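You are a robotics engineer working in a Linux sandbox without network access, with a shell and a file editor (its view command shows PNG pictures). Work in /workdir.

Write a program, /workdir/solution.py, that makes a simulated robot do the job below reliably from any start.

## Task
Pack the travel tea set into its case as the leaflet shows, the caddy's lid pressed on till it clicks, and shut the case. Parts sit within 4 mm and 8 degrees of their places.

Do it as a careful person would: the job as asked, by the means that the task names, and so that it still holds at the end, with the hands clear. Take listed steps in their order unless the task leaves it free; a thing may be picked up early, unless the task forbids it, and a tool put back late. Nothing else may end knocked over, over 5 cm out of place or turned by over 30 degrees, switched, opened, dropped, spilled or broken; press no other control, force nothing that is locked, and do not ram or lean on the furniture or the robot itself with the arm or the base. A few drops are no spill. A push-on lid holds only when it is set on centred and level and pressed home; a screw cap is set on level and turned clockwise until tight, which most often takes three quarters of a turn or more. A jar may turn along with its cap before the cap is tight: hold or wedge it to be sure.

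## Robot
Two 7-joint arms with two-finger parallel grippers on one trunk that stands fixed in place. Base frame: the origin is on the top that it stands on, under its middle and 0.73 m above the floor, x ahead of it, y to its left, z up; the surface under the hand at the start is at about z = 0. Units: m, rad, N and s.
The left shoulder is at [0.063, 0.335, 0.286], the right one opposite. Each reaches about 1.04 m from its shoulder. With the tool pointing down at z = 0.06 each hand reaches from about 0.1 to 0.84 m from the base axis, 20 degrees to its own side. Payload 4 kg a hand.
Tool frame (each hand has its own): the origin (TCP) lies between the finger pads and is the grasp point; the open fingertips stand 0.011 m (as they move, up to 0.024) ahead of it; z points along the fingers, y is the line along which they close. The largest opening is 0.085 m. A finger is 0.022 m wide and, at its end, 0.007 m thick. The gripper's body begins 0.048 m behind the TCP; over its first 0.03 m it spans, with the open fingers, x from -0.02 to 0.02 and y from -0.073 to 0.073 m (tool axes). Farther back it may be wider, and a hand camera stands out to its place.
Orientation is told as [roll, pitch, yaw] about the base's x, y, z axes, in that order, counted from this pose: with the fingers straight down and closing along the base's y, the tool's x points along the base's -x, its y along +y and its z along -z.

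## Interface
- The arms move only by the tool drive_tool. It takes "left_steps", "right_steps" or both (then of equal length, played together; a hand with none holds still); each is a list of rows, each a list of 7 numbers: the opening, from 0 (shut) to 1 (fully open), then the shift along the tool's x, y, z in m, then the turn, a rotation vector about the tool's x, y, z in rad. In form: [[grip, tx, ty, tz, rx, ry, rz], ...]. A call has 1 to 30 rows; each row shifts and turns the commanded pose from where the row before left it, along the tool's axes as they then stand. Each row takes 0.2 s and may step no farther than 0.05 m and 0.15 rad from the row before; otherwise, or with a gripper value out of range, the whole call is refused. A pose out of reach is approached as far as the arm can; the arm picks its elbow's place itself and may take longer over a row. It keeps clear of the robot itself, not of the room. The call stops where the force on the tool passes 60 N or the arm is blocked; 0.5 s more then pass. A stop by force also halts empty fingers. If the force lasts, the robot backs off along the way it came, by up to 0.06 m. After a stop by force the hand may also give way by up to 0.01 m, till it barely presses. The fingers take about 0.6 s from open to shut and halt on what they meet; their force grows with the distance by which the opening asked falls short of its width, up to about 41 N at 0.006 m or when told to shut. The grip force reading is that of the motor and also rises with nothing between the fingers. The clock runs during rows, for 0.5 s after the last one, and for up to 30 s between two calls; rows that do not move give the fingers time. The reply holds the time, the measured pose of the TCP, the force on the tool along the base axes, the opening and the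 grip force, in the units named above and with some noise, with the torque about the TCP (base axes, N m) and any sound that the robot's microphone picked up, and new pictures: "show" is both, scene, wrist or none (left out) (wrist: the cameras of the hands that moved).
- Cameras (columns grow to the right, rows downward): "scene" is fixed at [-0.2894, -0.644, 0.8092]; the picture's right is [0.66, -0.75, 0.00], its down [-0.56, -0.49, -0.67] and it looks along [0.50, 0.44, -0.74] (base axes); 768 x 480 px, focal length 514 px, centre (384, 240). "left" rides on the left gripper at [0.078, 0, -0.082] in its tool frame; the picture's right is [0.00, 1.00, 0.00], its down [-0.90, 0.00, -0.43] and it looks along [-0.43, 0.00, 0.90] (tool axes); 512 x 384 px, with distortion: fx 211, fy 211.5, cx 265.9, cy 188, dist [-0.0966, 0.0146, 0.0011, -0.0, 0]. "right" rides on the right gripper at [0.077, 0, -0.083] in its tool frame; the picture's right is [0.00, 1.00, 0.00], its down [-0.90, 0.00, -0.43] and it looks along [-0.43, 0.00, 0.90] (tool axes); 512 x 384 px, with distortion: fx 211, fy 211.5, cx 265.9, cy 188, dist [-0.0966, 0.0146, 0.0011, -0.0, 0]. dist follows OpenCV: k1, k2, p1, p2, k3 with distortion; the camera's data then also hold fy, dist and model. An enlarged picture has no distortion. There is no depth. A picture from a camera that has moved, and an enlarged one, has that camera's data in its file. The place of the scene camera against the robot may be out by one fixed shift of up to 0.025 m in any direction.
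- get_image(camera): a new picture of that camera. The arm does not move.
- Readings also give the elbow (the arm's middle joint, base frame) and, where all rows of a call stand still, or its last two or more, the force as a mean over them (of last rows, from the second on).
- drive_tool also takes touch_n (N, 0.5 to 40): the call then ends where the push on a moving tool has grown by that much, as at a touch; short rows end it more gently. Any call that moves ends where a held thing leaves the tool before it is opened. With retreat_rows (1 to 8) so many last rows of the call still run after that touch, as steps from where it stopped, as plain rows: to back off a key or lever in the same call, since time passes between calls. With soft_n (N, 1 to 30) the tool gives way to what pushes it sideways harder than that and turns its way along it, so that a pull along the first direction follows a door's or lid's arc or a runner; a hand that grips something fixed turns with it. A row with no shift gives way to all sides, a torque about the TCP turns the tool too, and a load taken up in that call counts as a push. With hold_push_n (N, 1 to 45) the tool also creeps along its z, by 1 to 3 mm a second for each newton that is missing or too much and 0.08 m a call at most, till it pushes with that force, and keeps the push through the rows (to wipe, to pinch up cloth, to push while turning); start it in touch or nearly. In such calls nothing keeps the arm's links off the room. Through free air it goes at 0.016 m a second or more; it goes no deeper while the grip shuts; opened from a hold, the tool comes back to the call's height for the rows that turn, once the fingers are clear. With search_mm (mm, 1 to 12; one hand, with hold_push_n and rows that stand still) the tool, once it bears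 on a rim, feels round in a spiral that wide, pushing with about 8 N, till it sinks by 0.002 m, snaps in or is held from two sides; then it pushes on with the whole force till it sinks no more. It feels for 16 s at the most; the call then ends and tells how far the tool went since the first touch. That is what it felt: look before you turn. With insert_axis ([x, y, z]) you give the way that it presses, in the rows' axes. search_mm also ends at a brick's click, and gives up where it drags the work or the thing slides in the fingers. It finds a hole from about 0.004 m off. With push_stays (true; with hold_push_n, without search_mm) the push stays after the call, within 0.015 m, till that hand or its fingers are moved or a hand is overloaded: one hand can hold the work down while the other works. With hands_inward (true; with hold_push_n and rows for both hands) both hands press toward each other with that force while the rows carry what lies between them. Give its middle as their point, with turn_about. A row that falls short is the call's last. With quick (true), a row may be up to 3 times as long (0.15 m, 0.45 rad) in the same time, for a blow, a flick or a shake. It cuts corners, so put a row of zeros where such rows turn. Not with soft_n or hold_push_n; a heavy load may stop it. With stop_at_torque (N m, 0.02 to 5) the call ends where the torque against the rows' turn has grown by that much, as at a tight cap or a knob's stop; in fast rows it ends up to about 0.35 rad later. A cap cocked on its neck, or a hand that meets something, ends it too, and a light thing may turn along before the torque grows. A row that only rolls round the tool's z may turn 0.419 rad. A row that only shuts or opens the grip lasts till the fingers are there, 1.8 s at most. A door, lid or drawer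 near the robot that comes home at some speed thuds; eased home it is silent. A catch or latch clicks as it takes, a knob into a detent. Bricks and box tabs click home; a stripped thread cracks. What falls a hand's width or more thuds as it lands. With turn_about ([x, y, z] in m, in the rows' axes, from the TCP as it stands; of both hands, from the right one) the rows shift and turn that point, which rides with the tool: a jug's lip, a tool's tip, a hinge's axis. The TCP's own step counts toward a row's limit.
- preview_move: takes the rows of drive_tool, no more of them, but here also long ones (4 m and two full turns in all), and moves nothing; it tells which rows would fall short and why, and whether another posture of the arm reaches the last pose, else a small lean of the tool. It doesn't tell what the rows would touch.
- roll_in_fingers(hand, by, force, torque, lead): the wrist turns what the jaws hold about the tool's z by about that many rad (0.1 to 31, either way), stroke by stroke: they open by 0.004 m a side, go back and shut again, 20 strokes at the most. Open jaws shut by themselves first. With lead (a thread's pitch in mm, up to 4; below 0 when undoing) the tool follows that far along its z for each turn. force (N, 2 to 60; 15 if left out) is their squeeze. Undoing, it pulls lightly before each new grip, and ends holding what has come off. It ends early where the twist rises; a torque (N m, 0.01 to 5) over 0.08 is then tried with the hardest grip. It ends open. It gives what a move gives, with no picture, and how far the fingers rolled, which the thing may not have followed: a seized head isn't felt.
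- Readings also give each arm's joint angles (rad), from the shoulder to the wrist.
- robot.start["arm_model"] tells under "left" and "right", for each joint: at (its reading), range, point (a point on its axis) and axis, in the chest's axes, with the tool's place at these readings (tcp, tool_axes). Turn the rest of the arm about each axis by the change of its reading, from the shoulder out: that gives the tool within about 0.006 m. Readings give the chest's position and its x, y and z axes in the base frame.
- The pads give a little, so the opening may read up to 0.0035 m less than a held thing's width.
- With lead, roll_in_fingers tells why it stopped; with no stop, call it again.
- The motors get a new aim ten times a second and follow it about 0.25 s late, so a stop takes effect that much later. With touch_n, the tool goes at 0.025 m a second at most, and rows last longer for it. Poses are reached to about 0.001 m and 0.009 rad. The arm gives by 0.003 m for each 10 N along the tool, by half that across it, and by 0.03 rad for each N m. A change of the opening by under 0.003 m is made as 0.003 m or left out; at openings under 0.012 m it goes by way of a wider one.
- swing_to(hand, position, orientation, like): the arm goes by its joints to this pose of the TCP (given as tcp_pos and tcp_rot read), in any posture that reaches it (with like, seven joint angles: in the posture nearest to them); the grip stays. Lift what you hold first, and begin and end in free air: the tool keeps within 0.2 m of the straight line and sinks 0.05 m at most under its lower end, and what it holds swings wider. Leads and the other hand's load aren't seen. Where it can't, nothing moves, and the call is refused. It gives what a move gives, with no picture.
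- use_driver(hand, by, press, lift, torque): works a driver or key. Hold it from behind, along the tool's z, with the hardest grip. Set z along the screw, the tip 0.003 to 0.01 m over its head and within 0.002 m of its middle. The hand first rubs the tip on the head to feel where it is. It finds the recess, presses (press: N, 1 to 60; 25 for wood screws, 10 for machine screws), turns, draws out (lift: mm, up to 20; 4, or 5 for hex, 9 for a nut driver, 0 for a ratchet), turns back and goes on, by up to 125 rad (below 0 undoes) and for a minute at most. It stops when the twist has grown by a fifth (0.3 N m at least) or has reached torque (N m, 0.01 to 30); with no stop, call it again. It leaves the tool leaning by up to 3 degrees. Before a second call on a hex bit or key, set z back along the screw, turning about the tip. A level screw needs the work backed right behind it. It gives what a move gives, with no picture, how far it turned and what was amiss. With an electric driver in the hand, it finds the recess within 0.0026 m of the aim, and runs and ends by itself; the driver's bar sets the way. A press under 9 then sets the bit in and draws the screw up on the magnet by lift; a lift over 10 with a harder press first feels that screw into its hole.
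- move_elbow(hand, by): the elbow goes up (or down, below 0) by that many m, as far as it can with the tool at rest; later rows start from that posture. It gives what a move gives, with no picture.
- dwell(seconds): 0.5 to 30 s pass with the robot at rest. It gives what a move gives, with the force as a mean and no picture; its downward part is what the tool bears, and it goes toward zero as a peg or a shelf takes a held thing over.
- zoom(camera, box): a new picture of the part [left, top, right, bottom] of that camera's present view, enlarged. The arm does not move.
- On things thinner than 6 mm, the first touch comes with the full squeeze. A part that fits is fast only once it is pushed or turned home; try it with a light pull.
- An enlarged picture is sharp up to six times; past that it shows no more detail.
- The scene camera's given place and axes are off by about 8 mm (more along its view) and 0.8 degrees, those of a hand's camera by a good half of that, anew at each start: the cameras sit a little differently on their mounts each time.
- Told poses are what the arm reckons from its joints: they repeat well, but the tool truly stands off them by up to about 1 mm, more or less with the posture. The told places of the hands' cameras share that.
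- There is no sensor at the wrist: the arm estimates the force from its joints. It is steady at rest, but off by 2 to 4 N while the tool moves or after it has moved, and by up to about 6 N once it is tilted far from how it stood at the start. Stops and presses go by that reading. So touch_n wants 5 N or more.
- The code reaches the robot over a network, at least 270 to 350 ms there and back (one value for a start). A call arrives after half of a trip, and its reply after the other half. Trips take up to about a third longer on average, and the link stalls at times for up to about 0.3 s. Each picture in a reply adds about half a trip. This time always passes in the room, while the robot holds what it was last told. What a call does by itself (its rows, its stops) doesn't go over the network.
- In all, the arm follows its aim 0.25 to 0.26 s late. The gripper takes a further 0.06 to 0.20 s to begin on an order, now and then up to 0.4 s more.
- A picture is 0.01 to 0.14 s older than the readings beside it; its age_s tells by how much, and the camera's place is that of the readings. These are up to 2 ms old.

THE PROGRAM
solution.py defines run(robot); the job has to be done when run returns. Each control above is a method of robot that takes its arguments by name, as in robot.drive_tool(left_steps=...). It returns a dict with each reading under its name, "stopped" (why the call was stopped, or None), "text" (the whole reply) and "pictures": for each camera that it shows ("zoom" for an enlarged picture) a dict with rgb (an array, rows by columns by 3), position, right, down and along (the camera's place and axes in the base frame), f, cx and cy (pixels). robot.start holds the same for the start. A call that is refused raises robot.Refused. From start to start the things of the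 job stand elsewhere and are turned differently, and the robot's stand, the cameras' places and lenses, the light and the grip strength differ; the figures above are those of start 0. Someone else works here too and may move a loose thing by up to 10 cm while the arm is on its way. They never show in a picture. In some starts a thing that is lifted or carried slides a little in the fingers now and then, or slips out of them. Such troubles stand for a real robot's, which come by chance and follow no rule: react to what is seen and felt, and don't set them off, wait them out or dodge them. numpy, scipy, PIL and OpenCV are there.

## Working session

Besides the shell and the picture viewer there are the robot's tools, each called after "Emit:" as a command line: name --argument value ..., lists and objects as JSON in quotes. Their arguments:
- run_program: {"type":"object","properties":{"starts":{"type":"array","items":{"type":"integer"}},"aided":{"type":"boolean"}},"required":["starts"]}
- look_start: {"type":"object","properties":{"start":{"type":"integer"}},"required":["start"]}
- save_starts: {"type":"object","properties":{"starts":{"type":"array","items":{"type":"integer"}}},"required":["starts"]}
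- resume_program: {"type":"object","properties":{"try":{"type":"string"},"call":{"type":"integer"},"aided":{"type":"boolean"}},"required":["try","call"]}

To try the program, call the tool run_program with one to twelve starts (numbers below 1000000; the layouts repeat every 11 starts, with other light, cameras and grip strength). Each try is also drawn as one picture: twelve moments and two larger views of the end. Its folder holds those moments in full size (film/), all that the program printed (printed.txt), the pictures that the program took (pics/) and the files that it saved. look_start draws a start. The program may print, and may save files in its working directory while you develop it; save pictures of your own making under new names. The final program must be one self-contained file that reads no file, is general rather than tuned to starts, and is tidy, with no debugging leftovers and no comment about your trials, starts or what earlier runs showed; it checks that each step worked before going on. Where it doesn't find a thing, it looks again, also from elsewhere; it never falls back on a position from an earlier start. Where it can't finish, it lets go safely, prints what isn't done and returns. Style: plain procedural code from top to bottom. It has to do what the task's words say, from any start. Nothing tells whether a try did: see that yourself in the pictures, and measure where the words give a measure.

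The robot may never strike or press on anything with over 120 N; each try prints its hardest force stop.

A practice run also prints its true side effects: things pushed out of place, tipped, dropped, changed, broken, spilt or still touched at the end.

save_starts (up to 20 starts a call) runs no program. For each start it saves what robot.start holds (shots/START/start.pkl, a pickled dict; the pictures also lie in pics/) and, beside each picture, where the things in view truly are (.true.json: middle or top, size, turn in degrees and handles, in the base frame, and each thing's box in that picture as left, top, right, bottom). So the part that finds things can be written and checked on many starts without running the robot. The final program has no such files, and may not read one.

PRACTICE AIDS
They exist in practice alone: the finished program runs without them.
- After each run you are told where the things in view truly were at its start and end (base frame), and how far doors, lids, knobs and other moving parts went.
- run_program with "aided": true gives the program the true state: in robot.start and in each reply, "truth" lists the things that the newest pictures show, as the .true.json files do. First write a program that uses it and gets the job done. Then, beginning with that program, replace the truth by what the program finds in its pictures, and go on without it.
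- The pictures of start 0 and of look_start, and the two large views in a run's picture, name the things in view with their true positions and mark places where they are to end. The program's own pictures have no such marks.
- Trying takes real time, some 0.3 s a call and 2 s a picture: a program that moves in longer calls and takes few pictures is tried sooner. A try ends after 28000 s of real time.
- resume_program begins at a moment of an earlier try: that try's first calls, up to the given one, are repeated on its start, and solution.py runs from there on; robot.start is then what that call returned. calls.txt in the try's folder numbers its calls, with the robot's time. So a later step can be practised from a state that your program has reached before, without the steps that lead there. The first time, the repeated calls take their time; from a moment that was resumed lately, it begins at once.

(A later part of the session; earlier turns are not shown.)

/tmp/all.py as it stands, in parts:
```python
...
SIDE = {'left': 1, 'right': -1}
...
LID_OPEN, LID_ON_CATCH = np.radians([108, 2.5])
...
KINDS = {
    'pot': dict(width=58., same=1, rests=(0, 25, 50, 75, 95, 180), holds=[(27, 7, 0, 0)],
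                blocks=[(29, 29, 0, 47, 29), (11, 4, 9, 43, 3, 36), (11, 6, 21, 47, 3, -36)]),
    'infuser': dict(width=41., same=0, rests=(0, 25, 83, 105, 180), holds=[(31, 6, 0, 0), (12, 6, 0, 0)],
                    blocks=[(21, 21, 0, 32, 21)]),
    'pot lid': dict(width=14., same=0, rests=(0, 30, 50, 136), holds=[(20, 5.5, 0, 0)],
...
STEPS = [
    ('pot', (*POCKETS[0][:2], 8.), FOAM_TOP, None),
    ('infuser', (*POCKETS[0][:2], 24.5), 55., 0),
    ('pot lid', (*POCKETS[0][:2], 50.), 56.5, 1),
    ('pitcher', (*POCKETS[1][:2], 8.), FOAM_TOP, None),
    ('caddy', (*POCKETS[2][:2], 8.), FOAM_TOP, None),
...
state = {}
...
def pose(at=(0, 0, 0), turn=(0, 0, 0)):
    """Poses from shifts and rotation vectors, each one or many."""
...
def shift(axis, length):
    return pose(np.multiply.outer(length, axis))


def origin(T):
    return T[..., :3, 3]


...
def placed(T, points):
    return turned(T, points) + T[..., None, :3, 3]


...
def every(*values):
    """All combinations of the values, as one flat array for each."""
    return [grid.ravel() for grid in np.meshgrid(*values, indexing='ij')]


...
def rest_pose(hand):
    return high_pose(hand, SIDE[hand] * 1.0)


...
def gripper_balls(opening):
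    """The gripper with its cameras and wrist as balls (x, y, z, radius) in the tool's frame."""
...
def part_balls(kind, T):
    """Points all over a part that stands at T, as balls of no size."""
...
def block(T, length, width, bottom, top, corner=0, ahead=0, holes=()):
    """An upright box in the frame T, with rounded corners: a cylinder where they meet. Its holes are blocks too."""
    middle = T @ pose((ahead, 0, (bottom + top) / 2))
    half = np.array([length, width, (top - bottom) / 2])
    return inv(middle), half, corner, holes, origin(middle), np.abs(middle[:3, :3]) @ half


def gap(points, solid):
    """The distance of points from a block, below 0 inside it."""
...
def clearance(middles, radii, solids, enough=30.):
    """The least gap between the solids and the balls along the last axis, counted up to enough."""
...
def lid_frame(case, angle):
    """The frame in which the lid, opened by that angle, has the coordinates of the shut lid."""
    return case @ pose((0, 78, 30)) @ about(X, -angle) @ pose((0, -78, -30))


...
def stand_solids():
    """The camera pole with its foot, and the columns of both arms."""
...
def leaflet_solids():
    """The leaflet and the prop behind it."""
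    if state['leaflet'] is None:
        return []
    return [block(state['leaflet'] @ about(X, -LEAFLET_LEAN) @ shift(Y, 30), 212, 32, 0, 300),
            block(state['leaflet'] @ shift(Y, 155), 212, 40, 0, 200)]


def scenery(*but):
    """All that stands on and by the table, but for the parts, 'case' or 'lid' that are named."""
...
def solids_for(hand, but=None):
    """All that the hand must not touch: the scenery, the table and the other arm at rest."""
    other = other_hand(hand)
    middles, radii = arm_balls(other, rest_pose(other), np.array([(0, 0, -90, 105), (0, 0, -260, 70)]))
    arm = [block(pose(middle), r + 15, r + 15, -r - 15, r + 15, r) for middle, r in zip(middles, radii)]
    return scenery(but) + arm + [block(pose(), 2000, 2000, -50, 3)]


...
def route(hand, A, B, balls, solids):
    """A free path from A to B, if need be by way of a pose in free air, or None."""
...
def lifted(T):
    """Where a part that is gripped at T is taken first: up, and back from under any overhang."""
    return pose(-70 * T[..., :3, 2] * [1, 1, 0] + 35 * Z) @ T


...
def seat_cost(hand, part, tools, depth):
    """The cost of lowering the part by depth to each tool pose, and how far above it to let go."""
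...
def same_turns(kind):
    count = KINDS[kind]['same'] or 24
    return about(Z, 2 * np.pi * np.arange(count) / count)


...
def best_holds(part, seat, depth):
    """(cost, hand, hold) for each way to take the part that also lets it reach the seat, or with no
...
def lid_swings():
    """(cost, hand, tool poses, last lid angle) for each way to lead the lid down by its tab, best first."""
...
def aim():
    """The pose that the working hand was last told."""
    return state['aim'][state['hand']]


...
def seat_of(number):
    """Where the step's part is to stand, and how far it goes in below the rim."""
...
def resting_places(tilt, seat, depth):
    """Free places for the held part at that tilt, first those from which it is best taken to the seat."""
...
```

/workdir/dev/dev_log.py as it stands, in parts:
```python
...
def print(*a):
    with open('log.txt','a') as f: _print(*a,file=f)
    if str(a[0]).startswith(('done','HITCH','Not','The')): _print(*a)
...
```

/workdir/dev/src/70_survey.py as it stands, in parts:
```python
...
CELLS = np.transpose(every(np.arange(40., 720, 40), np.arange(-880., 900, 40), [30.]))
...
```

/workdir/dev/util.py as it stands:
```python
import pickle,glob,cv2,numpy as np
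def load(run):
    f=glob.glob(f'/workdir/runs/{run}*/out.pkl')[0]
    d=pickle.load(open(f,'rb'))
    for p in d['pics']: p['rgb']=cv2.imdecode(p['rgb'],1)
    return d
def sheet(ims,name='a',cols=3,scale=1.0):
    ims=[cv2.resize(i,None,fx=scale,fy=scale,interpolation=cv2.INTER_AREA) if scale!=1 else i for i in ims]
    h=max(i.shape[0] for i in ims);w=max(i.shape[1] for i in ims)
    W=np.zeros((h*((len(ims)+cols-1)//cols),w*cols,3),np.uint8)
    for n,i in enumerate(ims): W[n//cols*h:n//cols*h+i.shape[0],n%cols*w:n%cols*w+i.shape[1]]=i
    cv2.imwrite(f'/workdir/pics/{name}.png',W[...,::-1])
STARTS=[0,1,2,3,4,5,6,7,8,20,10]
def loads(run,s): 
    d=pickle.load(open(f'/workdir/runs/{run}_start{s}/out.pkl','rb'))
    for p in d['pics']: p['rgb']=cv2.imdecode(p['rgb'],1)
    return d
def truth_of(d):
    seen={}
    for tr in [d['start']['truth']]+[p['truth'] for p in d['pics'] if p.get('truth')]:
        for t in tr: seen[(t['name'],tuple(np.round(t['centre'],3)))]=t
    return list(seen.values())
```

```bash
cd /workdir/dev; export OMP_NUM_THREADS=1 OPENBLAS_NUM_THREADS=1; cat > tinv.py <<'E'
# dry planner on invented layouts
from lib import *
_calls=[0]
tool_pose=aim
def invent(seed):
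    r=np.random.default_rng(seed);bx=r.choice([233,283,333]);by=r.choice([110,160,210,260])
    boards=[np.array([bx,by,0.]),np.array([bx,by-610,0.])]
    state.update(parts=[],packed={},load=None,hand='left',lid=LID_OPEN,aim={h:rest_pose(h) for h in SIDE},case=None,hitches=0,dice=r,stood=[],plain={})
    state['leaflet']=pose((bx+r.uniform(155,190),by+r.uniform(-70,70),0),-np.pi/2*Z+r.normal(0,.04)*Z)
    while True:
        usual=r.random()<0.5
        c=np.array([bx+r.uniform(-50,20),by-330+r.uniform(-50,50),0]) if usual else np.array([r.uniform(200,500),by-305+r.uniform(-150,150),0])
        yaw=r.choice([-90,180,0,90])+r.uniform(-20,20) if usual else r.uniform(-180,180)
        C=pose(c,np.radians(yaw)*Z);pts=placed(C,np.transpose(every(np.linspace(-130,130,9),np.linspace(-77,77,6),[4])))
        lid=placed(lid_frame(C,LID_OPEN),np.transpose(every(np.linspace(-130,130,9),np.linspace(-77,77,6),[30,82])))
        bs=[block(pose(b),115,105,0,8) for b in boards]
        if clearance(pts,0.,bs)>3 and clearance(np.vstack([pts,lid]),0.,stand_solids()+leaflet_solids())>25 and np.vstack([pts,lid])[:,0].max()<bx+380: break
    state['case']=C
    for kind,b in zip(['pot','infuser','pot lid','cup','cup','pitcher','caddy','caddy lid','cup','cup','scoop'],[0]*5+[1]*6):
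        for i in range(9999):
            s=boards[b]+r.uniform(-1,1,3)*[130,145,0];s[2]=8*(abs(s[0]-bx)<115 and abs(s[1]-boards[b][1])<105)
            T=pose(s,r.uniform(0,7)*Z)
            if clearance(part_balls(kind,T)[:,:3],0.,scenery())>20: break
        state['parts'].append(dict(kind=kind,pose=T,packed=False,fallen=False))
    state['stood']=[origin(p['pose']) for p in state['parts']]
    P=CELLS*[1,1,0];g=np.min([gap(P+4*Z,block(pose(b),115,105,-500,500)) for b in boards],0);P[:,2]=8*(g<0)
    state['plain']=dict(enumerate(P[np.abs(g)>36]))
    return c[:2].round(),round(yaw),bx,by
def dry():
    out=[]
    for n,(kind,spot,rim,host) in enumerate(STEPS):
        seat,depth=seat_of(n);loose=[p for p in state['parts'] if p['kind']==kind and not p['packed']]
        for relay in range(3):
            ways=[(*w,p) for p in loose for w in best_holds(p,seat,depth)[:1]]
            if not any(w[0]<14 for w in ways): ways+=[(w[0]+12,w[1],w[2],p,'aside') for p in loose for w in best_holds(p,None,0)[:1]]
            if not ways: out.append(f'{kind}:NOPICK');p=loose[0];break
            c,h,G,p,*aside=min(ways,key=lambda w:w[0]);state['hand']=h
            state['parts']=[q for q in state['parts'] if q is not p];state['load']=dict(kind=kind,pose=inv(G));state['aim'][h]=lifted(p['pose']@G)
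            tools=seat@same_turns(kind)@G;sc=seat_cost(h,state['load'],tools,depth)[0]
            balls=np.vstack([gripper_balls(KINDS[kind]['width']),part_balls(kind,inv(G))])
            done=any(np.isfinite(sc[i]) and route(h,aim(),shift(Z,depth+16)@tools[i],balls,solids_for(h)) is not None for i in np.argsort(sc)[:3])
            pl=[] if done else resting_places(0,seat,depth)
            state['load']=None;state['parts'].append(p);state['aim']={k:rest_pose(k) for k in SIDE}
            if done: break
            if not pl: out.append(f'{kind}:NOPLACE');break
            p['pose']=pl[0][1];out.append(f'{kind}:relay')
        else: out.append(f'{kind}:LOOP')
        p.update(pose=seat,packed=True);state['packed'][n]=p
    w=lid_swings();out.append('LID:NONE' if not w else 'lid %d'%np.degrees(w[0][3]))
    return out
if __name__=='__main__':
  for seed in range(int(sys.argv[1]),int(sys.argv[2])):
    info=invent(seed);o=dry();print(seed,*info,' '.join(o),flush=True)
E
(timeout 560 python tinv.py 0 40 > /tmp/a.txt 2>&1 &  timeout 560 python tinv.py 40 80 > /tmp/b.txt 2>&1; wait); cat /tmp/a.txt /tmp/b.txt | wc -l; cat /tmp/a.txt /tmp/b.txt | grep "NO\|LOOP\|Err\|lid [1-9][0-9]" | cut -c1-260
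```

```text
70
KeyError: 'now'
KeyError: 'now'
```

```bash
cd /workdir/dev; ls; cat build.sh; wc -l src/*.py; diff -r src src_027 | head -60
```

```text
base.py
build.sh
cal.pkl
cal0.py
cal1.py
cal2.py
cases.pkl
chk.py
dev_drop.py
dev_fall.py
dev_flip.py
dev_log.py
dev_res.py
dev_run1.py
dev_run2.py
dev_x1.py
dev_x2.py
e1.py
ed.py
geo.py
jh.py
lay.json
layouts.json
lens.pkl
lib.py
res.sh
side.py
src
src_020
src_023
src_027
stack.py
t.py
t10.py
t11.py
t12.py
t13.py
t14.py
t15.py
t16.py
t2.py
t20.py
t21.py
t22.py
t23.py
t24.py
t3.py
t30.py
t31.py
t32.py
t33.py
t34.py
t35.py
t36.py
t4.py
t5.py
t6.py
t7.py
t8.py
t9.py
tcal.py
tcol.py
tdiag.py
tdiag2.py
tf.py
tf.sh
tf2.py
tfall.py
tfit.py
tid.py
tinv.py
tplan.py
tshape.py
tsweep.py
util.py
xlib.py
#!/bin/bash
# usage: build.sh [dev files...]  -> solution.py
cd /workdir/dev
cat src/*.py "$@" > /workdir/solution.py
python - <<'P'
import ast
s=open('/workdir/solution.py').read().replace('@@LAY@@',open('/workdir/dev/lay.json').read());ast.parse(s);open('/workdir/solution.py','w').write(s);print(s.count('\n'),'lines')
P
   165 src/10_basics.py
   197 src/20_room.py
   243 src/30_plan.py
   207 src/40_shapes.py
   139 src/50_vision.py
   216 src/55_detect.py
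   200 src/60_robot.py
   243 src/70_survey.py
   371 src/80_pack.py
   149 src/85_shut.py
  2130 total
diff -r src/40_shapes.py src_027/40_shapes.py
10c10
<     'red': ((0.17, 0.7), (0, 0.27)), 'brown': ((0.24, 0.55), (0.05, 0.6)), 'green': ((-1.2, -0.12), (0, 0.6)),
---
>     'red': ((0.17, 0.7), (0, 0.27)), 'brown': ((0.14, 0.55), (0.05, 0.5)), 'green': ((-1.2, -0.12), (0, 0.6)),
diff -r src/70_survey.py src_027/70_survey.py
204c204
<                 or not fallen and gap(spot[None] * [1, 1, 0], case_solids()[0])[0] < 14
---
>                 or not fallen and clearance(spot[None], 0., case_solids()) < 14
211c211
<             if rating > (0.55 if fallen else 0.6) and kind in missing() and is_new(kind, T, fallen):
---
>             if rating > 0.55 and kind in missing() and is_new(kind, T, fallen):
```

```bash
cd /workdir/dev; cat src/10_basics.py src/20_room.py src/30_plan.py
```

```text
"""Packs the travel tea set into its case as the leaflet shows, and shuts the case.

Lengths are in mm and angles in rad; a pose is a 4 x 4 matrix. A part's origin is the middle of
its foot, with the spout toward -x. The case's origin is the middle of its floor, with the hinge
toward +y. Things are found by fitting their edges to pictures from the hand cameras.
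"""
from functools import lru_cache
from itertools import product

import cv2
import numpy as np
from numpy.lib.stride_tricks import sliding_window_view
from numpy.linalg import inv, norm
from scipy.ndimage import gaussian_filter1d, minimum_filter1d
from scipy.sparse import csr_matrix
from scipy.sparse.csgraph import dijkstra
from scipy.spatial.transform import Rotation

X, Y, Z = np.eye(3)
FINGERS_DOWN = np.diag([-1., 1., -1., 1.])
SIDE = {'left': 1, 'right': -1}
FULL_OPENING, WIDE, LOOSE = 85., 16., 8.
BOARD_TOP = 8.
LID_OPEN, LID_ON_CATCH = np.radians([108, 2.5])
LID_TOP = 82.
LEAFLET_LEAN = np.radians(27)
WALL_AT_LEAST = 630.
PATIENCE = 48

# Per part: the width that the fingers meet; how many turns leave it the same (0: any); the tilts in
# degrees at which it can be left; the ways to hold it, best first (height, how far the fingertips
# reach past that, shift along x, roll about x); the blocks that hold it, the gripped one first (half
# length, half width, bottom, top, corner radius, shift along x).
KINDS = {
    'pot': dict(width=58., same=1, rests=(0, 25, 50, 75, 95, 180), holds=[(27, 7, 0, 0)],
                blocks=[(29, 29, 0, 47, 29), (11, 4, 9, 43, 3, 36), (11, 6, 21, 47, 3, -36)]),
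    'infuser': dict(width=41., same=0, rests=(0, 25, 83, 105, 180), holds=[(31, 6, 0, 0), (12, 6, 0, 0)],
                    blocks=[(21, 21, 0, 32, 21)]),
    'pot lid': dict(width=14., same=0, rests=(0, 30, 50, 136), holds=[(20, 5.5, 0, 0)],
                    blocks=[(7, 7, 11, 24.5, 7), (21.5, 21.5, 0, 9, 21.5), (13, 13, 0, 12, 13)]),
    'pitcher': dict(width=50., same=1, rests=(0, 90, 180), holds=[(48, 12, 0, 0), (34, 9, 0, 0)],
                    blocks=[(25, 25, 0, 62, 25), (5, 3, 50, 62, 3, -25)]),
    'caddy': dict(width=44., same=0, rests=(0, 90, 180), holds=[(38, 11, 0, 0), (24, 9, 0, 0)],
                  blocks=[(22, 22, 0, 44, 22), (19.3, 19.3, 0, 56, 19.3)]),
    'caddy lid': dict(width=44.4, same=0, rests=(0, 30, 55, 95, 180), holds=[(12, 8, 0, 0), (14, 6, 0, 0), (3, 4, 0, 0)],
                      blocks=[(22.2, 22.2, 0, 16, 22.2)]),
    'cup': dict(width=50., same=0, rests=(0, 25, 73, 105, 180), holds=[(31, 9, 0, 0), (31, 6, 0, 0), (12, 6, 0, 0)],
                blocks=[(25, 25, 0, 32, 25)]),
    'scoop': dict(width=26., same=2, rests=(0,), blocks=[(46, 13, 0, 15, 0)],
                  holds=[(13, 5, along, roll) for roll in (0, -0.2, 0.2) for along in (0, -25, 25)]),
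}

# The pot's lid is taken by its edge when its knob is underneath.
EDGE_GRIP = dict(KINDS['pot lid'], width=43., holds=[(8, 5, 0, 0)], blocks=[(21.5, 21.5, 0, 24.5, 21.5)])

# The foam's round pockets (x, y, radius) and the scoop's slot (x, y, half length, half width).
POCKETS = [(-72.3, 26.4, 29.9), (25.9, 28.5, 25.9), (94., 28.5, 22.9), (-90.3, -41.7, 21.5), (-14.2, -41.7, 21.5)]
SLOT = (72.9, -41.7, 46.9, 13.9)
FOAM_TOP = 26.

# The leaflet's steps: the part, its seat in the case, the height of the rim that it passes on
# its way there, and the earlier step whose part it sits in or on.
STEPS = [
    ('pot', (*POCKETS[0][:2], 8.), FOAM_TOP, None),
    ('infuser', (*POCKETS[0][:2], 24.5), 55., 0),
    ('pot lid', (*POCKETS[0][:2], 50.), 56.5, 1),
    ('pitcher', (*POCKETS[1][:2], 8.), FOAM_TOP, None),
    ('caddy', (*POCKETS[2][:2], 8.), FOAM_TOP, None),
    ('caddy lid', (*POCKETS[2][:2], 52.), 64., 4),
    ('cup', (*POCKETS[3][:2], 8.), FOAM_TOP, None),
    ('cup', (*POCKETS[4][:2], 8.), FOAM_TOP, None),
    ('cup', (*POCKETS[3][:2], 17.3), 40., 6),
    ('cup', (*POCKETS[4][:2], 17.3), 40., 7),
    ('scoop', (*SLOT[:2], 20.), FOAM_TOP, None),
]

# Parts with sharp edges and little play: the half length of the rim that has to fit, and whether it
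# goes over its counterpart (1) or into it (-1).
SNUG = {'caddy lid': (20., 1), 'scoop': (46., -1)}

# What the program knows and holds at present; run() fills it.
state = {}


# ---------------------------------------------------------------- poses

def pose(at=(0, 0, 0), turn=(0, 0, 0)):
    """Poses from shifts and rotation vectors, each one or many."""
    at, turn = np.broadcast_arrays(np.asarray(at, float), np.asarray(turn, float))
    T = np.zeros(at.shape[:-1] + (4, 4))
    T[..., :3, :3] = Rotation.from_rotvec(turn.reshape(-1, 3).copy()).as_matrix().reshape(at.shape + (3,))
    T[..., :3, 3], T[..., 3, 3] = at, 1
    return T


def about(axis, angle):
    return pose(turn=np.multiply.outer(angle, axis))


def shift(axis, length):
    return pose(np.multiply.outer(length, axis))


def origin(T):
    return T[..., :3, 3]


def turn_of(T):
    return Rotation.from_matrix(T[..., :3, :3].reshape(-1, 3, 3)).as_rotvec().reshape(T.shape[:-2] + (3,))


def turned(T, vectors):
    return vectors @ np.swapaxes(T[..., :3, :3], -1, -2)


def placed(T, points):
    return turned(T, points) + T[..., None, :3, 3]


def dot(a, b):
    return (a * b).sum(-1)


def unit(v):
    return v / (norm(v, axis=-1, keepdims=True) + 1e-12)


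def tilt_of(T):
    return np.arccos(np.clip(np.abs(T[..., 2, 2]), 0, 1))


def upset_of(T):
    """How far the z axis is turned from straight up."""
    return np.arccos(np.clip(T[..., 2, 2], -1, 1))


def yaw_of(T):
    return np.arctan2(T[..., 1, 0] - T[..., 0, 1], T[..., 0, 0] + T[..., 1, 1])


def levelled(T):
    """The pose set flat on the table."""
    return pose(origin(T) * [1, 1, 0], yaw_of(T) * Z)


def apart(A, B):
    """The distance and the angle between two poses."""
    return norm(origin(A) - origin(B), axis=-1), norm(turn_of(inv(A) @ B), axis=-1)


def every(*values):
    """All combinations of the values, as one flat array for each."""
    return [grid.ravel() for grid in np.meshgrid(*values, indexing='ij')]


def between(poses, step=4., angle=0.03):
    """Closely spaced poses on straight lines through the given ones."""
    path = [poses[0]]
    for A, B in zip(poses[:-1], poses[1:]):
        distance, swing = apart(A, B)
        share = np.linspace(0, 1, int(max(distance / step, swing / angle)) + 2)[1:]
        path.extend(shift(origin(B) - origin(A), share) @ A @ about(turn_of(inv(A) @ B), share))


# ---------------------------------------------------------------- the arms and what stands in their way

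def other_hand(hand):
    return 'left' if hand == 'right' else 'right'


def shoulder(hand):
    return np.array([60., 330. * SIDE[hand], 286.])


def posture(hand, T):
    """Joint angles, elbow, wrist and slack to the nearest limit (below 0: out of reach), elbow up."""
    upper, fore = 420., 315.
    wrist = origin(T) - 309.5 * T[..., :3, 2]
    arm = wrist - shoulder(hand)
    reach = norm(arm, axis=-1)
    span = np.clip(reach, 110, upper + fore - 1)
    heading = np.arctan2(arm[..., 1], arm[..., 0])
    rise = np.arcsin(arm[..., 2] / reach) + np.arccos((upper ** 2 + span ** 2 - fore ** 2) / (2 * upper * span))
    out = unit(arm * [1, 1, 0])
    elbow = shoulder(hand) + upper * (np.cos(rise)[..., None] * out + np.sin(rise)[..., None] * Z)
    forearm, across, fingers = unit(wrist - elbow), np.cross(Z, out), T[..., :3, 2]
    hinge = unit(np.cross(forearm, fingers))
    roll = np.arctan2(dot(np.cross(across, hinge), forearm), dot(across, hinge))
    bend = np.arccos(np.clip(dot(forearm, fingers), -1, 1))
    spin = np.arctan2(dot(np.cross(-hinge, T[..., :3, 1]), fingers), dot(-hinge, T[..., :3, 1]))
    fold = np.arccos((span ** 2 - upper ** 2 - fore ** 2) / (2 * upper * fore))
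    side = SIDE[hand]
    joints = np.stack([-side * heading, np.pi / 2 - rise, 0 * rise, fold, side * roll, bend, side * spin], -1)
    slack = np.min([(reach - 252) / 100, (718 - reach) / 100, 2.6 - np.abs(heading), 2.5 - np.abs(roll),
                    2 * (bend - 0.25), 2 * (1.97 - bend), 2.85 - np.abs(spin)], axis=0)
    return joints, elbow, wrist, slack


def high_pose(hand, heading, radius=380.):
    """Fingers down, above everything on the table, with the camera away from the shoulder."""
    foot = pose(shoulder(hand) * [1, 1, 0]) @ about(Z, heading)
    return foot @ pose((radius, 0, 380), np.pi * Z) @ FINGERS_DOWN


def rest_pose(hand):
    return high_pose(hand, SIDE[hand] * 1.0)


def fingertip(opening):
    """How far the fingertips stand ahead of the tool's origin."""
    return np.sqrt(57.5 ** 2 - (opening / 2 - 5.5) ** 2) - 33


def gripper_balls(opening):
    """The gripper with its cameras and wrist as balls (x, y, z, radius) in the tool's frame."""
    tip, half = fingertip(opening), opening / 2
    finger = [(x, half + 3.5, tip - back, 3.5) for x in (-7.5, 0, 7.5) for back in (3.5, 11, 19, 27, 35)]
    finger += [(0, half + 7.5, tip - back, 7) for back in (14, 24, 34)]
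    finger += [(x, half + 6, tip - 47, 7.5) for x in (-12, 0, 12)]
    finger += [(0, half + 16, tip - 51, 15), (0, 29 + 0.66 * half, -56, 17),
               (0, 47 + 0.26 * half, -78, 19), (0, 23, -67, 20), (0, 23, -88, 20), (59, 28, -152, 24)]
    middle = [(0, 0, -67, 20), (-37, 0, -98, 18), (-37, 0, -110, 18), (76, 0, -96, 22), (87, 0, -103, 23),
              (55, 0, -115, 20), (59, 0, -152, 24), (0, 0, -265, 50), (0, 0, -310, 58)]
    middle += [(0, 0, -back, 40) for back in (118, 150, 185, 220)]
    return np.vstack([finger, np.array(finger) * [1, -1, 1, 1], middle])


def part_balls(kind, T):
    """Points all over a part that stands at T, as balls of no size."""
    points = []
    for length, width, bottom, top, corner, *ahead in KINDS[kind]['blocks']:
        x, y, z = every(*[np.linspace(a, b, int((b - a) / 16) + 2)
                          for a, b in ((-length, length), (-width, width), (bottom, top))])
        flat = np.c_[x, y]
        core = np.clip(flat, [corner - length, corner - width], [length - corner, width - corner])
        flat = core + unit(flat - core) * np.minimum(norm(flat - core, axis=1, keepdims=True), corner)
        outside = (np.abs(x) == length) | (np.abs(y) == width) | (z == bottom)
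        points.append(np.c_[flat + [sum(ahead), 0], z][outside])
    points = placed(T, np.vstack(points))
    return np.c_[points, np.zeros(len(points))]


def arm_balls(hand, T, balls):
    """Middles and radii, in the base frame, of the tool's balls and of more along the arm."""
    _, elbow, wrist, _ = posture(hand, T)
    links = [wrist + share * (elbow - wrist) for share in (0.25, 0.5, 0.75)]
    links += [elbow + share * (shoulder(hand) - elbow) for share in (0, 0.2, 0.4)]
    middles = np.concatenate([placed(T, balls[:, :3]), np.stack(links, -2)], -2)
    return middles, np.r_[balls[:, 3], 55, 55, 55, 70, 60, 55]


def block(T, length, width, bottom, top, corner=0, ahead=0, holes=()):
    """An upright box in the frame T, with rounded corners: a cylinder where they meet. Its holes are blocks too."""
    middle = T @ pose((ahead, 0, (bottom + top) / 2))
    half = np.array([length, width, (top - bottom) / 2])
    return inv(middle), half, corner, holes, origin(middle), np.abs(middle[:3, :3]) @ half


def gap(points, solid):
    """The distance of points from a block, below 0 inside it."""
    to_block, half, corner, holes = solid[:4]
    x, y, z = (np.abs(placed(to_block, points)) - half + [corner, corner, 0]).T
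    flat = np.hypot(np.maximum(x, 0), np.maximum(y, 0)) + np.minimum(np.maximum(x, y), 0) - corner
    gaps = np.hypot(np.maximum(flat, 0), np.maximum(z, 0)) + np.minimum(np.maximum(flat, z), 0)
    for hole in holes:
        near = gaps < 8
        gaps[near] = np.maximum(gaps[near], -gap(points[near], hole))
    return gaps


def clearance(middles, radii, solids, enough=30.):
    """The least gap between the solids and the balls along the last axis, counted up to enough."""
    points = middles.reshape(-1, 3)
    radii = np.broadcast_to(radii, middles.shape[:-1]).ravel()
    least = np.full(len(points), enough)
    low = points[:, 2] - radii - enough
    for solid in solids:
        middle, extent = solid[4:]
        near = np.flatnonzero(low < middle[2] + extent[2])
        for axis in (1, 0):
            near = near[np.abs(points[near, axis] - middle[axis]) < extent[axis] + radii[near] + enough]
        least[near] = np.minimum(least[near], gap(points[near], solid) - radii[near])
    return least.reshape(middles.shape[:-1]).min(-1)


def room(hand, T, balls, solids):
    """The clearance of the whole arm with its tool at T, and the slack of its joints."""
    slack = np.asarray(posture(hand, T)[3])
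    gaps, near = np.full(slack.shape, -1.), (slack > -0.6) & (T[..., 2, 2] < -0.1)
    if near.any():
        middles, radii = arm_balls(hand, T[near], balls)
        over_boards = (middles[..., 2] - radii)[..., radii > 10].min(-1) - BOARD_TOP
        gaps[near] = np.minimum(clearance(middles, radii, solids), over_boards)
    return gaps, slack


def lid_frame(case, angle):
    """The frame in which the lid, opened by that angle, has the coordinates of the shut lid."""
    return case @ pose((0, 78, 30)) @ about(X, -angle) @ pose((0, -78, -30))


def part_solids(kind, T):
    return [block(T, *sizes) for sizes in KINDS[kind]['blocks']]


def lid_solids(case):
    lid = lid_frame(case, state['lid'])
    return [block(lid, 130, 77, 30, LID_TOP + 2, holes=[block(lid, 123, 70, -30, LID_TOP - 8)]), block(lid @ shift(Y, -85), 16, 8.5, 36, 40)]


def case_solids():
    case = state['case']
    pockets = [block(case @ pose((x, y, 0)), radius, radius, 8, 90, radius) for x, y, radius in POCKETS]
    pockets += [block(case @ pose((*SLOT[:2], 0)), *SLOT[2:], 20, 90), block(case @ pose((-36, 26.4, 0)), 12, 4.5, 16, 90)]
    return ([block(case, 130, 77, 0, FOAM_TOP, holes=pockets)]
            + [block(case @ shift(Y, y), 130, 2.5, 0, 30) for y in (-74.5, 74.5)]
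            + [block(case, 2.5, 77, 0, 30, 0, x) for x in (-127.5, 127.5)])


def stand_solids():
    """The camera pole with its foot, and the columns of both arms."""
    solids = [block(pose(), 85, 50, 0, 130, 45, -30), block(about(Y, -0.2), 35, 35, 0, 1200, 35)]
    for hand in SIDE:
        foot = pose(shoulder(hand) * [1, 1, 0])
        solids += [block(foot, 53, 53, 0, 150, 53), block(foot, 66, 66, 150, 340, 66)]
    return solids


def wall_solid():
    """The wall, which stands close behind the leaflet's prop and behind the case."""
    distance = WALL_AT_LEAST if state['leaflet'] is None else state['leaflet'][0, 3] + 222
    if state['case'] is not None:
        distance = max(distance, placed(state['case'], np.transpose(every((-130, 130), (-77, 77), [0])))[:, 0].max() + 60)
    return block(pose((distance + 150, 0, 0)), 150, 2000, -50, 2000)


def leaflet_solids():
    """The leaflet and the prop behind it."""
    if state['leaflet'] is None:
        return []
    return [block(state['leaflet'] @ about(X, -LEAFLET_LEAN) @ shift(Y, 30), 212, 32, 0, 300),
            block(state['leaflet'] @ shift(Y, 155), 212, 40, 0, 200)]


def scenery(*but):
    """All that stands on and by the table, but for the parts, 'case' or 'lid' that are named."""
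    solids, but = stand_solids() + [wall_solid()] + leaflet_solids(), [b if isinstance(b, str) else id(b) for b in but]
    if state['case'] is not None:
        solids += ([] if 'case' in but else case_solids()) + ([] if 'lid' in but else lid_solids(state['case']))
    return solids + [solid for part in state['parts'] if id(part) not in but
                     for solid in part_solids(part['kind'], part['pose'])]


def solids_for(hand, but=None):
    """All that the hand must not touch: the scenery, the table and the other arm at rest."""
    other = other_hand(hand)
    middles, radii = arm_balls(other, rest_pose(other), np.array([(0, 0, -90, 105), (0, 0, -260, 70)]))
    arm = [block(pose(middle), r + 15, r + 15, -r - 15, r + 15, r) for middle, r in zip(middles, radii)]
    return scenery(but) + arm + [block(pose(), 2000, 2000, -50, 3)]


# ---------------------------------------------------------------- planning

def strain(gaps, slack, least):
    """The cost of standing this near to things and to the joints' limits; endless if too near."""
    cost = (np.maximum(22 - gaps, 0) / 10) ** 2 + 8 * np.maximum(0.5 - slack, 0) ** 2 + 40 * np.maximum(0.1 - slack, 0)
    return np.where((gaps >= least) & (slack > 0), cost, np.inf)


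def passable(hand, path, balls, solids, least):
    gaps, slack = room(hand, path, balls, solids)
    jumps = np.abs(np.diff(posture(hand, path)[0], axis=0)).max(axis=1)
    return (gaps >= least) & (slack > min(slack[0], slack[-1], 0) - 0.05) & np.r_[True, jumps < 0.5]


def lattice(hand, A, B, twist):
    """Poses on an arc round the shoulder from A to B, with copies moved sideways and upward."""
    centre = shoulder(hand) * [1, 1, 0]
    a, b = [complex(*(origin(T) - centre)[:2]) for T in (A, B)]
    count = int(max(apart(A, B)[0] / 28, abs(twist) / 0.16, apart(A, B)[1] / 0.16)) + 3
    share = np.linspace(0, 1, count)
    headings = np.angle([a, b])
    spot = np.interp(share, [0, 1], np.abs([a, b])) * np.exp(1j * np.interp(share, [0, 1], headings))
    arc = about(Z, twist * share) @ about(turn_of(about(Z, -twist) @ B @ inv(A)), share) @ A
    arc[:, :3, 3] = centre + np.c_[spot.real, spot.imag, np.interp(share, [0, 1], [A[2, 3], B[2, 3]])]
    way = (b - a) * 1j if abs(b - a) > 30 else a
    sideways, up = every(np.arange(-6, 7) * 30., np.arange(12) * 28.)
    moves = pose(np.outer(sideways, unit(np.array([way.real, way.imag, 0]))) + np.outer(up, Z))
    return (moves @ arc[:, None]).reshape(count, 13, 12, 4, 4)


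def cheapest_way(nodes, joints, cost, first, last):
    """The cheapest chain of neighbouring lattice nodes from the first to the last, or None."""
    number = np.arange(cost.size).reshape(cost.shape)
    starts, ends = [], []
    for step in zip(*every((0, 1), (-1, 0, 1), (-1, 0, 1))):
        source = tuple(slice(max(-s, 0), n - max(s, 0)) for s, n in zip(step, cost.shape))
        target = tuple(slice(max(s, 0), n - max(-s, 0)) for s, n in zip(step, cost.shape))
        starts.append(number[source].ravel())
        ends.append(number[target].ravel())
    i, j, cost = np.concatenate(starts), np.concatenate(ends), cost.ravel()
    open_ = np.isfinite(cost[i] + cost[j]) & (np.abs(joints[i] - joints[j]).max(axis=1) < 0.8)
    i, j = i[open_], j[open_]
    weight = (norm(origin(nodes[i]) - origin(nodes[j]), axis=1) + 5) * (cost[i] + cost[j])
    total, before = dijkstra(csr_matrix((weight, (i, j)), (cost.size,) * 2), indices=first, return_predecessors=True)
    if not np.isfinite(total[last]):
        return None
    chain = [last]
    while chain[-1] != first:
        chain.append(before[chain[-1]])
    return chain[::-1]


def direct_route(hand, A, B, balls, solids):
    """A free path from A to B that keeps low and away from things, or None."""
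    ends, cramp = np.min(room(hand, np.array([A, B]), balls, solids), axis=1)
    line = between([A, B])
    if apart(A, B)[0] < 200 and passable(hand, line, balls, solids, min(ends - 1, 15)).all():
        return line
    change = posture(hand, B)[0] - posture(hand, A)[0]
    expected = -SIDE[hand] * (change[0] + change[6] + 0.4 * change[4])
    twists = yaw_of(B @ inv(A)) + 2 * np.pi * np.arange(-1, 2)
    for twist in sorted(twists[np.abs(twists - expected) < 4], key=lambda t: abs(t - expected)):
        grid = lattice(hand, A, B, twist)
        nodes = grid.reshape(-1, 4, 4)
        joints = posture(hand, nodes)[0]
        gaps, slack = room(hand, nodes, balls, solids)
        cost = 1 + strain(gaps, slack - min(cramp - 0.03, 0), 4) + nodes[:, 2, 3] / 150
        first, last = np.ravel_multi_index(([0, len(grid) - 1], [6, 6], [0, 0]), grid.shape[:3])
        cost[[first, last]] = 1
        for _ in range(8):
            chain = cheapest_way(nodes, joints, cost.reshape(grid.shape[:3]), first, last)
            if chain is None:
                break
            path = between(nodes[chain])
            free = passable(hand, path, balls, solids, min(ends - 1, 4))
            if free.all():
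                return path
            nearest = np.argmin(norm(origin(nodes[chain]) - origin(path[np.argmin(free)]), axis=1))
            cost[chain[int(np.clip(nearest, 1, len(chain) - 2))]] = np.inf
    return None


def route(hand, A, B, balls, solids):
    """A free path from A to B, if need be by way of a pose in free air, or None."""
    path = direct_route(hand, A, B, balls, solids)
    headings = [np.angle(complex(*(spot - shoulder(hand))[:2])) for spot in (origin(A + B) / 2, origin(A), origin(B))]
    for stop in [high_pose(hand, heading) for heading in headings] + [backed_off(A), backed_off(B)]:
        if path is None and room(hand, stop, balls, solids)[0] > 10:
            legs = [direct_route(hand, A, stop, balls, solids), direct_route(hand, stop, B, balls, solids)]
            path = np.concatenate(legs) if all(leg is not None for leg in legs) else None
    return path


def by_edge(part):
    return part.get('by edge', part['kind'] == 'pot lid' and upset_of(part['pose']) > 1.6)


def width_of(part):
    return (EDGE_GRIP if by_edge(part) else KINDS[part['kind']])['width']


def lean_cost(tools):
    lean = upset_of(tools @ FINGERS_DOWN)
    return np.where(lean < 1.3, 2.5 * lean ** 2 + 0.75 * lean, np.inf)


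def resting(kind, turns):
    """The poses at which a part that is turned so touches the level z = 0."""
    return shift(Z, -placed(turns, look_of(kind)[0][::3, 0])[..., 2].min(-1, initial=0)) @ turns


@lru_cache
def holds(kind, edge_grip):
    """Tool poses in a part's frame, one column for each side of the part; the cost of each; and the cost
    of setting the part down with it, as nearly upright as the table allows."""
    shape = EDGE_GRIP if edge_grip else KINDS[kind]
    sides = np.radians([0, 180] if kind == 'scoop' else np.arange(0, 360, 15))
    rank, lean, side = every(range(len(shape['holds'])), np.radians(np.arange(-176, 177, 8)), sides)
    height, bite, along, roll = np.array(shape['holds'], float)[rank].T
    touch = np.c_[-5 * np.clip(1.15 * np.sin(2 * lean), -1, 1), 0 * lean, fingertip(shape['width']) - bite]
    tools = (pose(np.c_[along, 0 * along, height]) @ about(X, roll) @ about(Z, side) @ about(Y, lean)
             @ FINGERS_DOWN @ pose(-touch))
    cost = 0.1 * np.abs(along) + 20 * np.abs(roll) + 1.2 * (rank > 0) + 3 * np.abs(np.sin(side)) * (shape['same'] == 1)
    cost[(height < shape['holds'][0][0] / 2) & (np.abs(lean) < 1.2)] = np.inf
    own = [block(pose(), *sizes) for sizes in shape['blocks']]
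    for opening, solids in ((shape['width'] + WIDE, own), (shape['width'], own[1:])):
        balls = gripper_balls(opening)
        cost[clearance(placed(tools, balls[:, :3]), balls[:, 3], solids) < 1.5] = np.inf
    balls, set_down_cost = gripper_balls(shape['width'] + LOOSE), np.inf
    for tilt, sign in product(np.radians(shape['rests']), (1, -1)):
        there = resting(kind, about(Y, sign * tilt) @ about(Z, -side)) @ tools
        free = (placed(there, balls[:, :3])[..., 2] - balls[:, 3] > np.where(balls[:, 3] > 10, 8, 0)).all(-1)
        free &= upset_of(there @ FINGERS_DOWN) < 0.85
        set_down_cost = np.minimum(set_down_cost, np.where(free, 10 * tilt + lean_cost(there), np.inf))
    return tools.reshape(-1, len(sides), 4, 4), cost.reshape(-1, len(sides)), set_down_cost.reshape(-1, len(sides))


def backed_off(T, length=70.):
    return T @ shift(Z, -length)


def lifted(T):
    """Where a part that is gripped at T is taken first: up, and back from under any overhang."""
    return pose(-70 * T[..., :3, 2] * [1, 1, 0] + 35 * Z) @ T


def pick_cost(hand, part, tools):
    """The cost of reaching each tool pose with open fingers, gripping the part and lifting it."""
    wide, shut = gripper_balls(width_of(part) + WIDE), gripper_balls(width_of(part))
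    others, cost = solids_for(hand, part), 0
    for T, balls, least in ((tools, wide, 2.5), (tools, shut, 2.5), (backed_off(tools, 35), wide, 2.5),
                            (backed_off(tools), wide, 6), (lifted(tools), shut, 6)):
        cost = cost + strain(*room(hand, T, balls, others), least) / 3
    return cost


def seat_cost(hand, part, tools, depth):
    """The cost of lowering the part by depth to each tool pose, and how far above it to let go."""
    loose, solids = gripper_balls(width_of(part) + LOOSE), solids_for(hand, part)
    tips, drop = loose[loose[:, 2] > loose[0, 2] - 16], np.full(tools.shape[:-2], 11.)
    for height in np.arange(10., -1, -1):
        free = clearance(placed(shift(Z, height) @ tools, tips[:, :3]), tips[:, 3], solids, 2.) >= 1.3
        drop = np.where(free & (drop == height + 1), height, drop)
    end, cost = shift(Z, drop) @ tools, np.where(drop < min(11, depth - 2), 0.5 * drop, np.inf)
    for T, least in ((end, 1.3), (shift(Z, depth / 2 + 8) @ tools, 2), (shift(Z, depth + 16) @ tools, 5),
                     (backed_off(end, 30), 2), (backed_off(end), 5)):
        cost = cost + strain(*room(hand, T, loose, solids), least) / 3
    return cost, drop


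def same_turns(kind):
    count = KINDS[kind]['same'] or 24
    return about(Z, 2 * np.pi * np.arange(count) / count)


def where_finite(cost, measure, tools):
    """The measure of the tool poses whose cost is finite, else endless."""
    values, open_ = np.full(cost.shape, np.inf), np.isfinite(cost)
    if open_.any():
        values[open_] = measure(tools[open_])
    return values


def best_holds(part, seat, depth):
    """(cost, hand, hold) for each way to take the part that also lets it reach the seat, or with no
    seat lets it be set down well, best first."""
    tools, own_cost, set_down_cost = holds(part['kind'], by_edge(part))
    sides, found = tools.shape[1], []
    own_cost = own_cost + lean_cost(part['pose'] @ tools) + (set_down_cost if seat is None else lean_cost(tools))
    for hand in SIDE:
        total = own_cost + where_finite(own_cost, lambda T: pick_cost(hand, part, T), part['pose'] @ tools)
        if seat is not None:
            useful = np.broadcast_to(total.min(1, keepdims=True), total.shape)
            there = where_finite(useful, lambda T: seat_cost(hand, part, T, depth)[0], seat @ tools)
            spins = [posture(hand, T @ tools)[0][..., 6] for T in (part['pose'], seat)]
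            total = total + np.min([np.roll(there, k, 1) + 0.2 * np.abs(np.roll(spins[1], k, 1) - spins[0])
                                    for k in range(0, sides, sides // len(same_turns(part['kind'])))], axis=0)
        total += 0.7 * (hand != state['hand'])
        found += [(total[index], hand, tools[index]) for index in zip(*np.nonzero(np.isfinite(total)))]
    return sorted(found, key=lambda way: way[0])


def tab_pinch(case, angle, lean, skew, camera_side):
    """The tool pinching the lid's tab by its side edges; it leans to the front and is skewed sideways."""
    spot = origin(lid_frame(pose(), angle) @ pose((0, -91, 38)))
    return (case @ pose(spot) @ about(X, lean) @ about(Y, skew) @ about(Z, camera_side * np.pi / 2) @ FINGERS_DOWN
            @ pose((3.5 * camera_side, 0, 7.5 - fingertip(32))))


def lid_swings():
    """(cost, hand, tool poses, last lid angle) for each way to lead the lid down by its tab, best first."""
    case, found = state['case'], []
    angles = np.linspace(state['lid'], np.radians(3), 22)
    leans = np.radians(np.arange(-60, 76, 5))
    pinched, wide = gripper_balls(32), gripper_balls(44)
    for hand, skew, camera_side in product(SIDE, np.radians([0, 5, -5, 10, -10]), (1, -1)):
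        solids = solids_for(hand, 'lid')
        tools = np.array([tab_pinch(case, angle, leans, skew, camera_side) for angle in angles])
        cost = strain(*room(hand, tools, wide, solids), 5)
        for k, angle in enumerate(angles):
            shell = [block(lid_frame(case, angle), 130, 77, 30, LID_TOP + 2)]
            cost[k, np.minimum(*[room(hand, tools[k], b, shell)[0] for b in (pinched, wide)]) < 1.2] = np.inf
        cost[0] += strain(*room(hand, backed_off(tools[0]), wide, solids + lid_solids(case)), 6)
        joints = posture(hand, tools)[0]
        change = leans[:, None] - leans
        totals, came_from = [cost[0]], []
        for k in range(1, len(angles)):
            pivot = np.abs(change + angles[k] - angles[k - 1]) * (12 if angles[k] > 1.3 else 2)
            smooth = (np.abs(change) < 0.2) & (np.abs(joints[k][:, None] - joints[k - 1]).max(-1) < 0.8)
            step = np.where(smooth, totals[-1] + pivot, np.inf)
            if not np.isfinite(step.min(1) + cost[k]).any():
                break
            totals.append(step.min(1) + cost[k])
            came_from.append(step.argmin(1))
        chain = [int(np.argmin(totals[-1]))]
        for sources in came_from[::-1]:
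            chain.insert(0, sources[chain[0]])
        last = angles[len(chain) - 1]
        if last < 0.8:
            found.append((totals[-1].min() + 300 * last + 60 * abs(skew), hand, tools[np.arange(len(chain)), chain], last))
    return sorted(found, key=lambda way: way[0])
```

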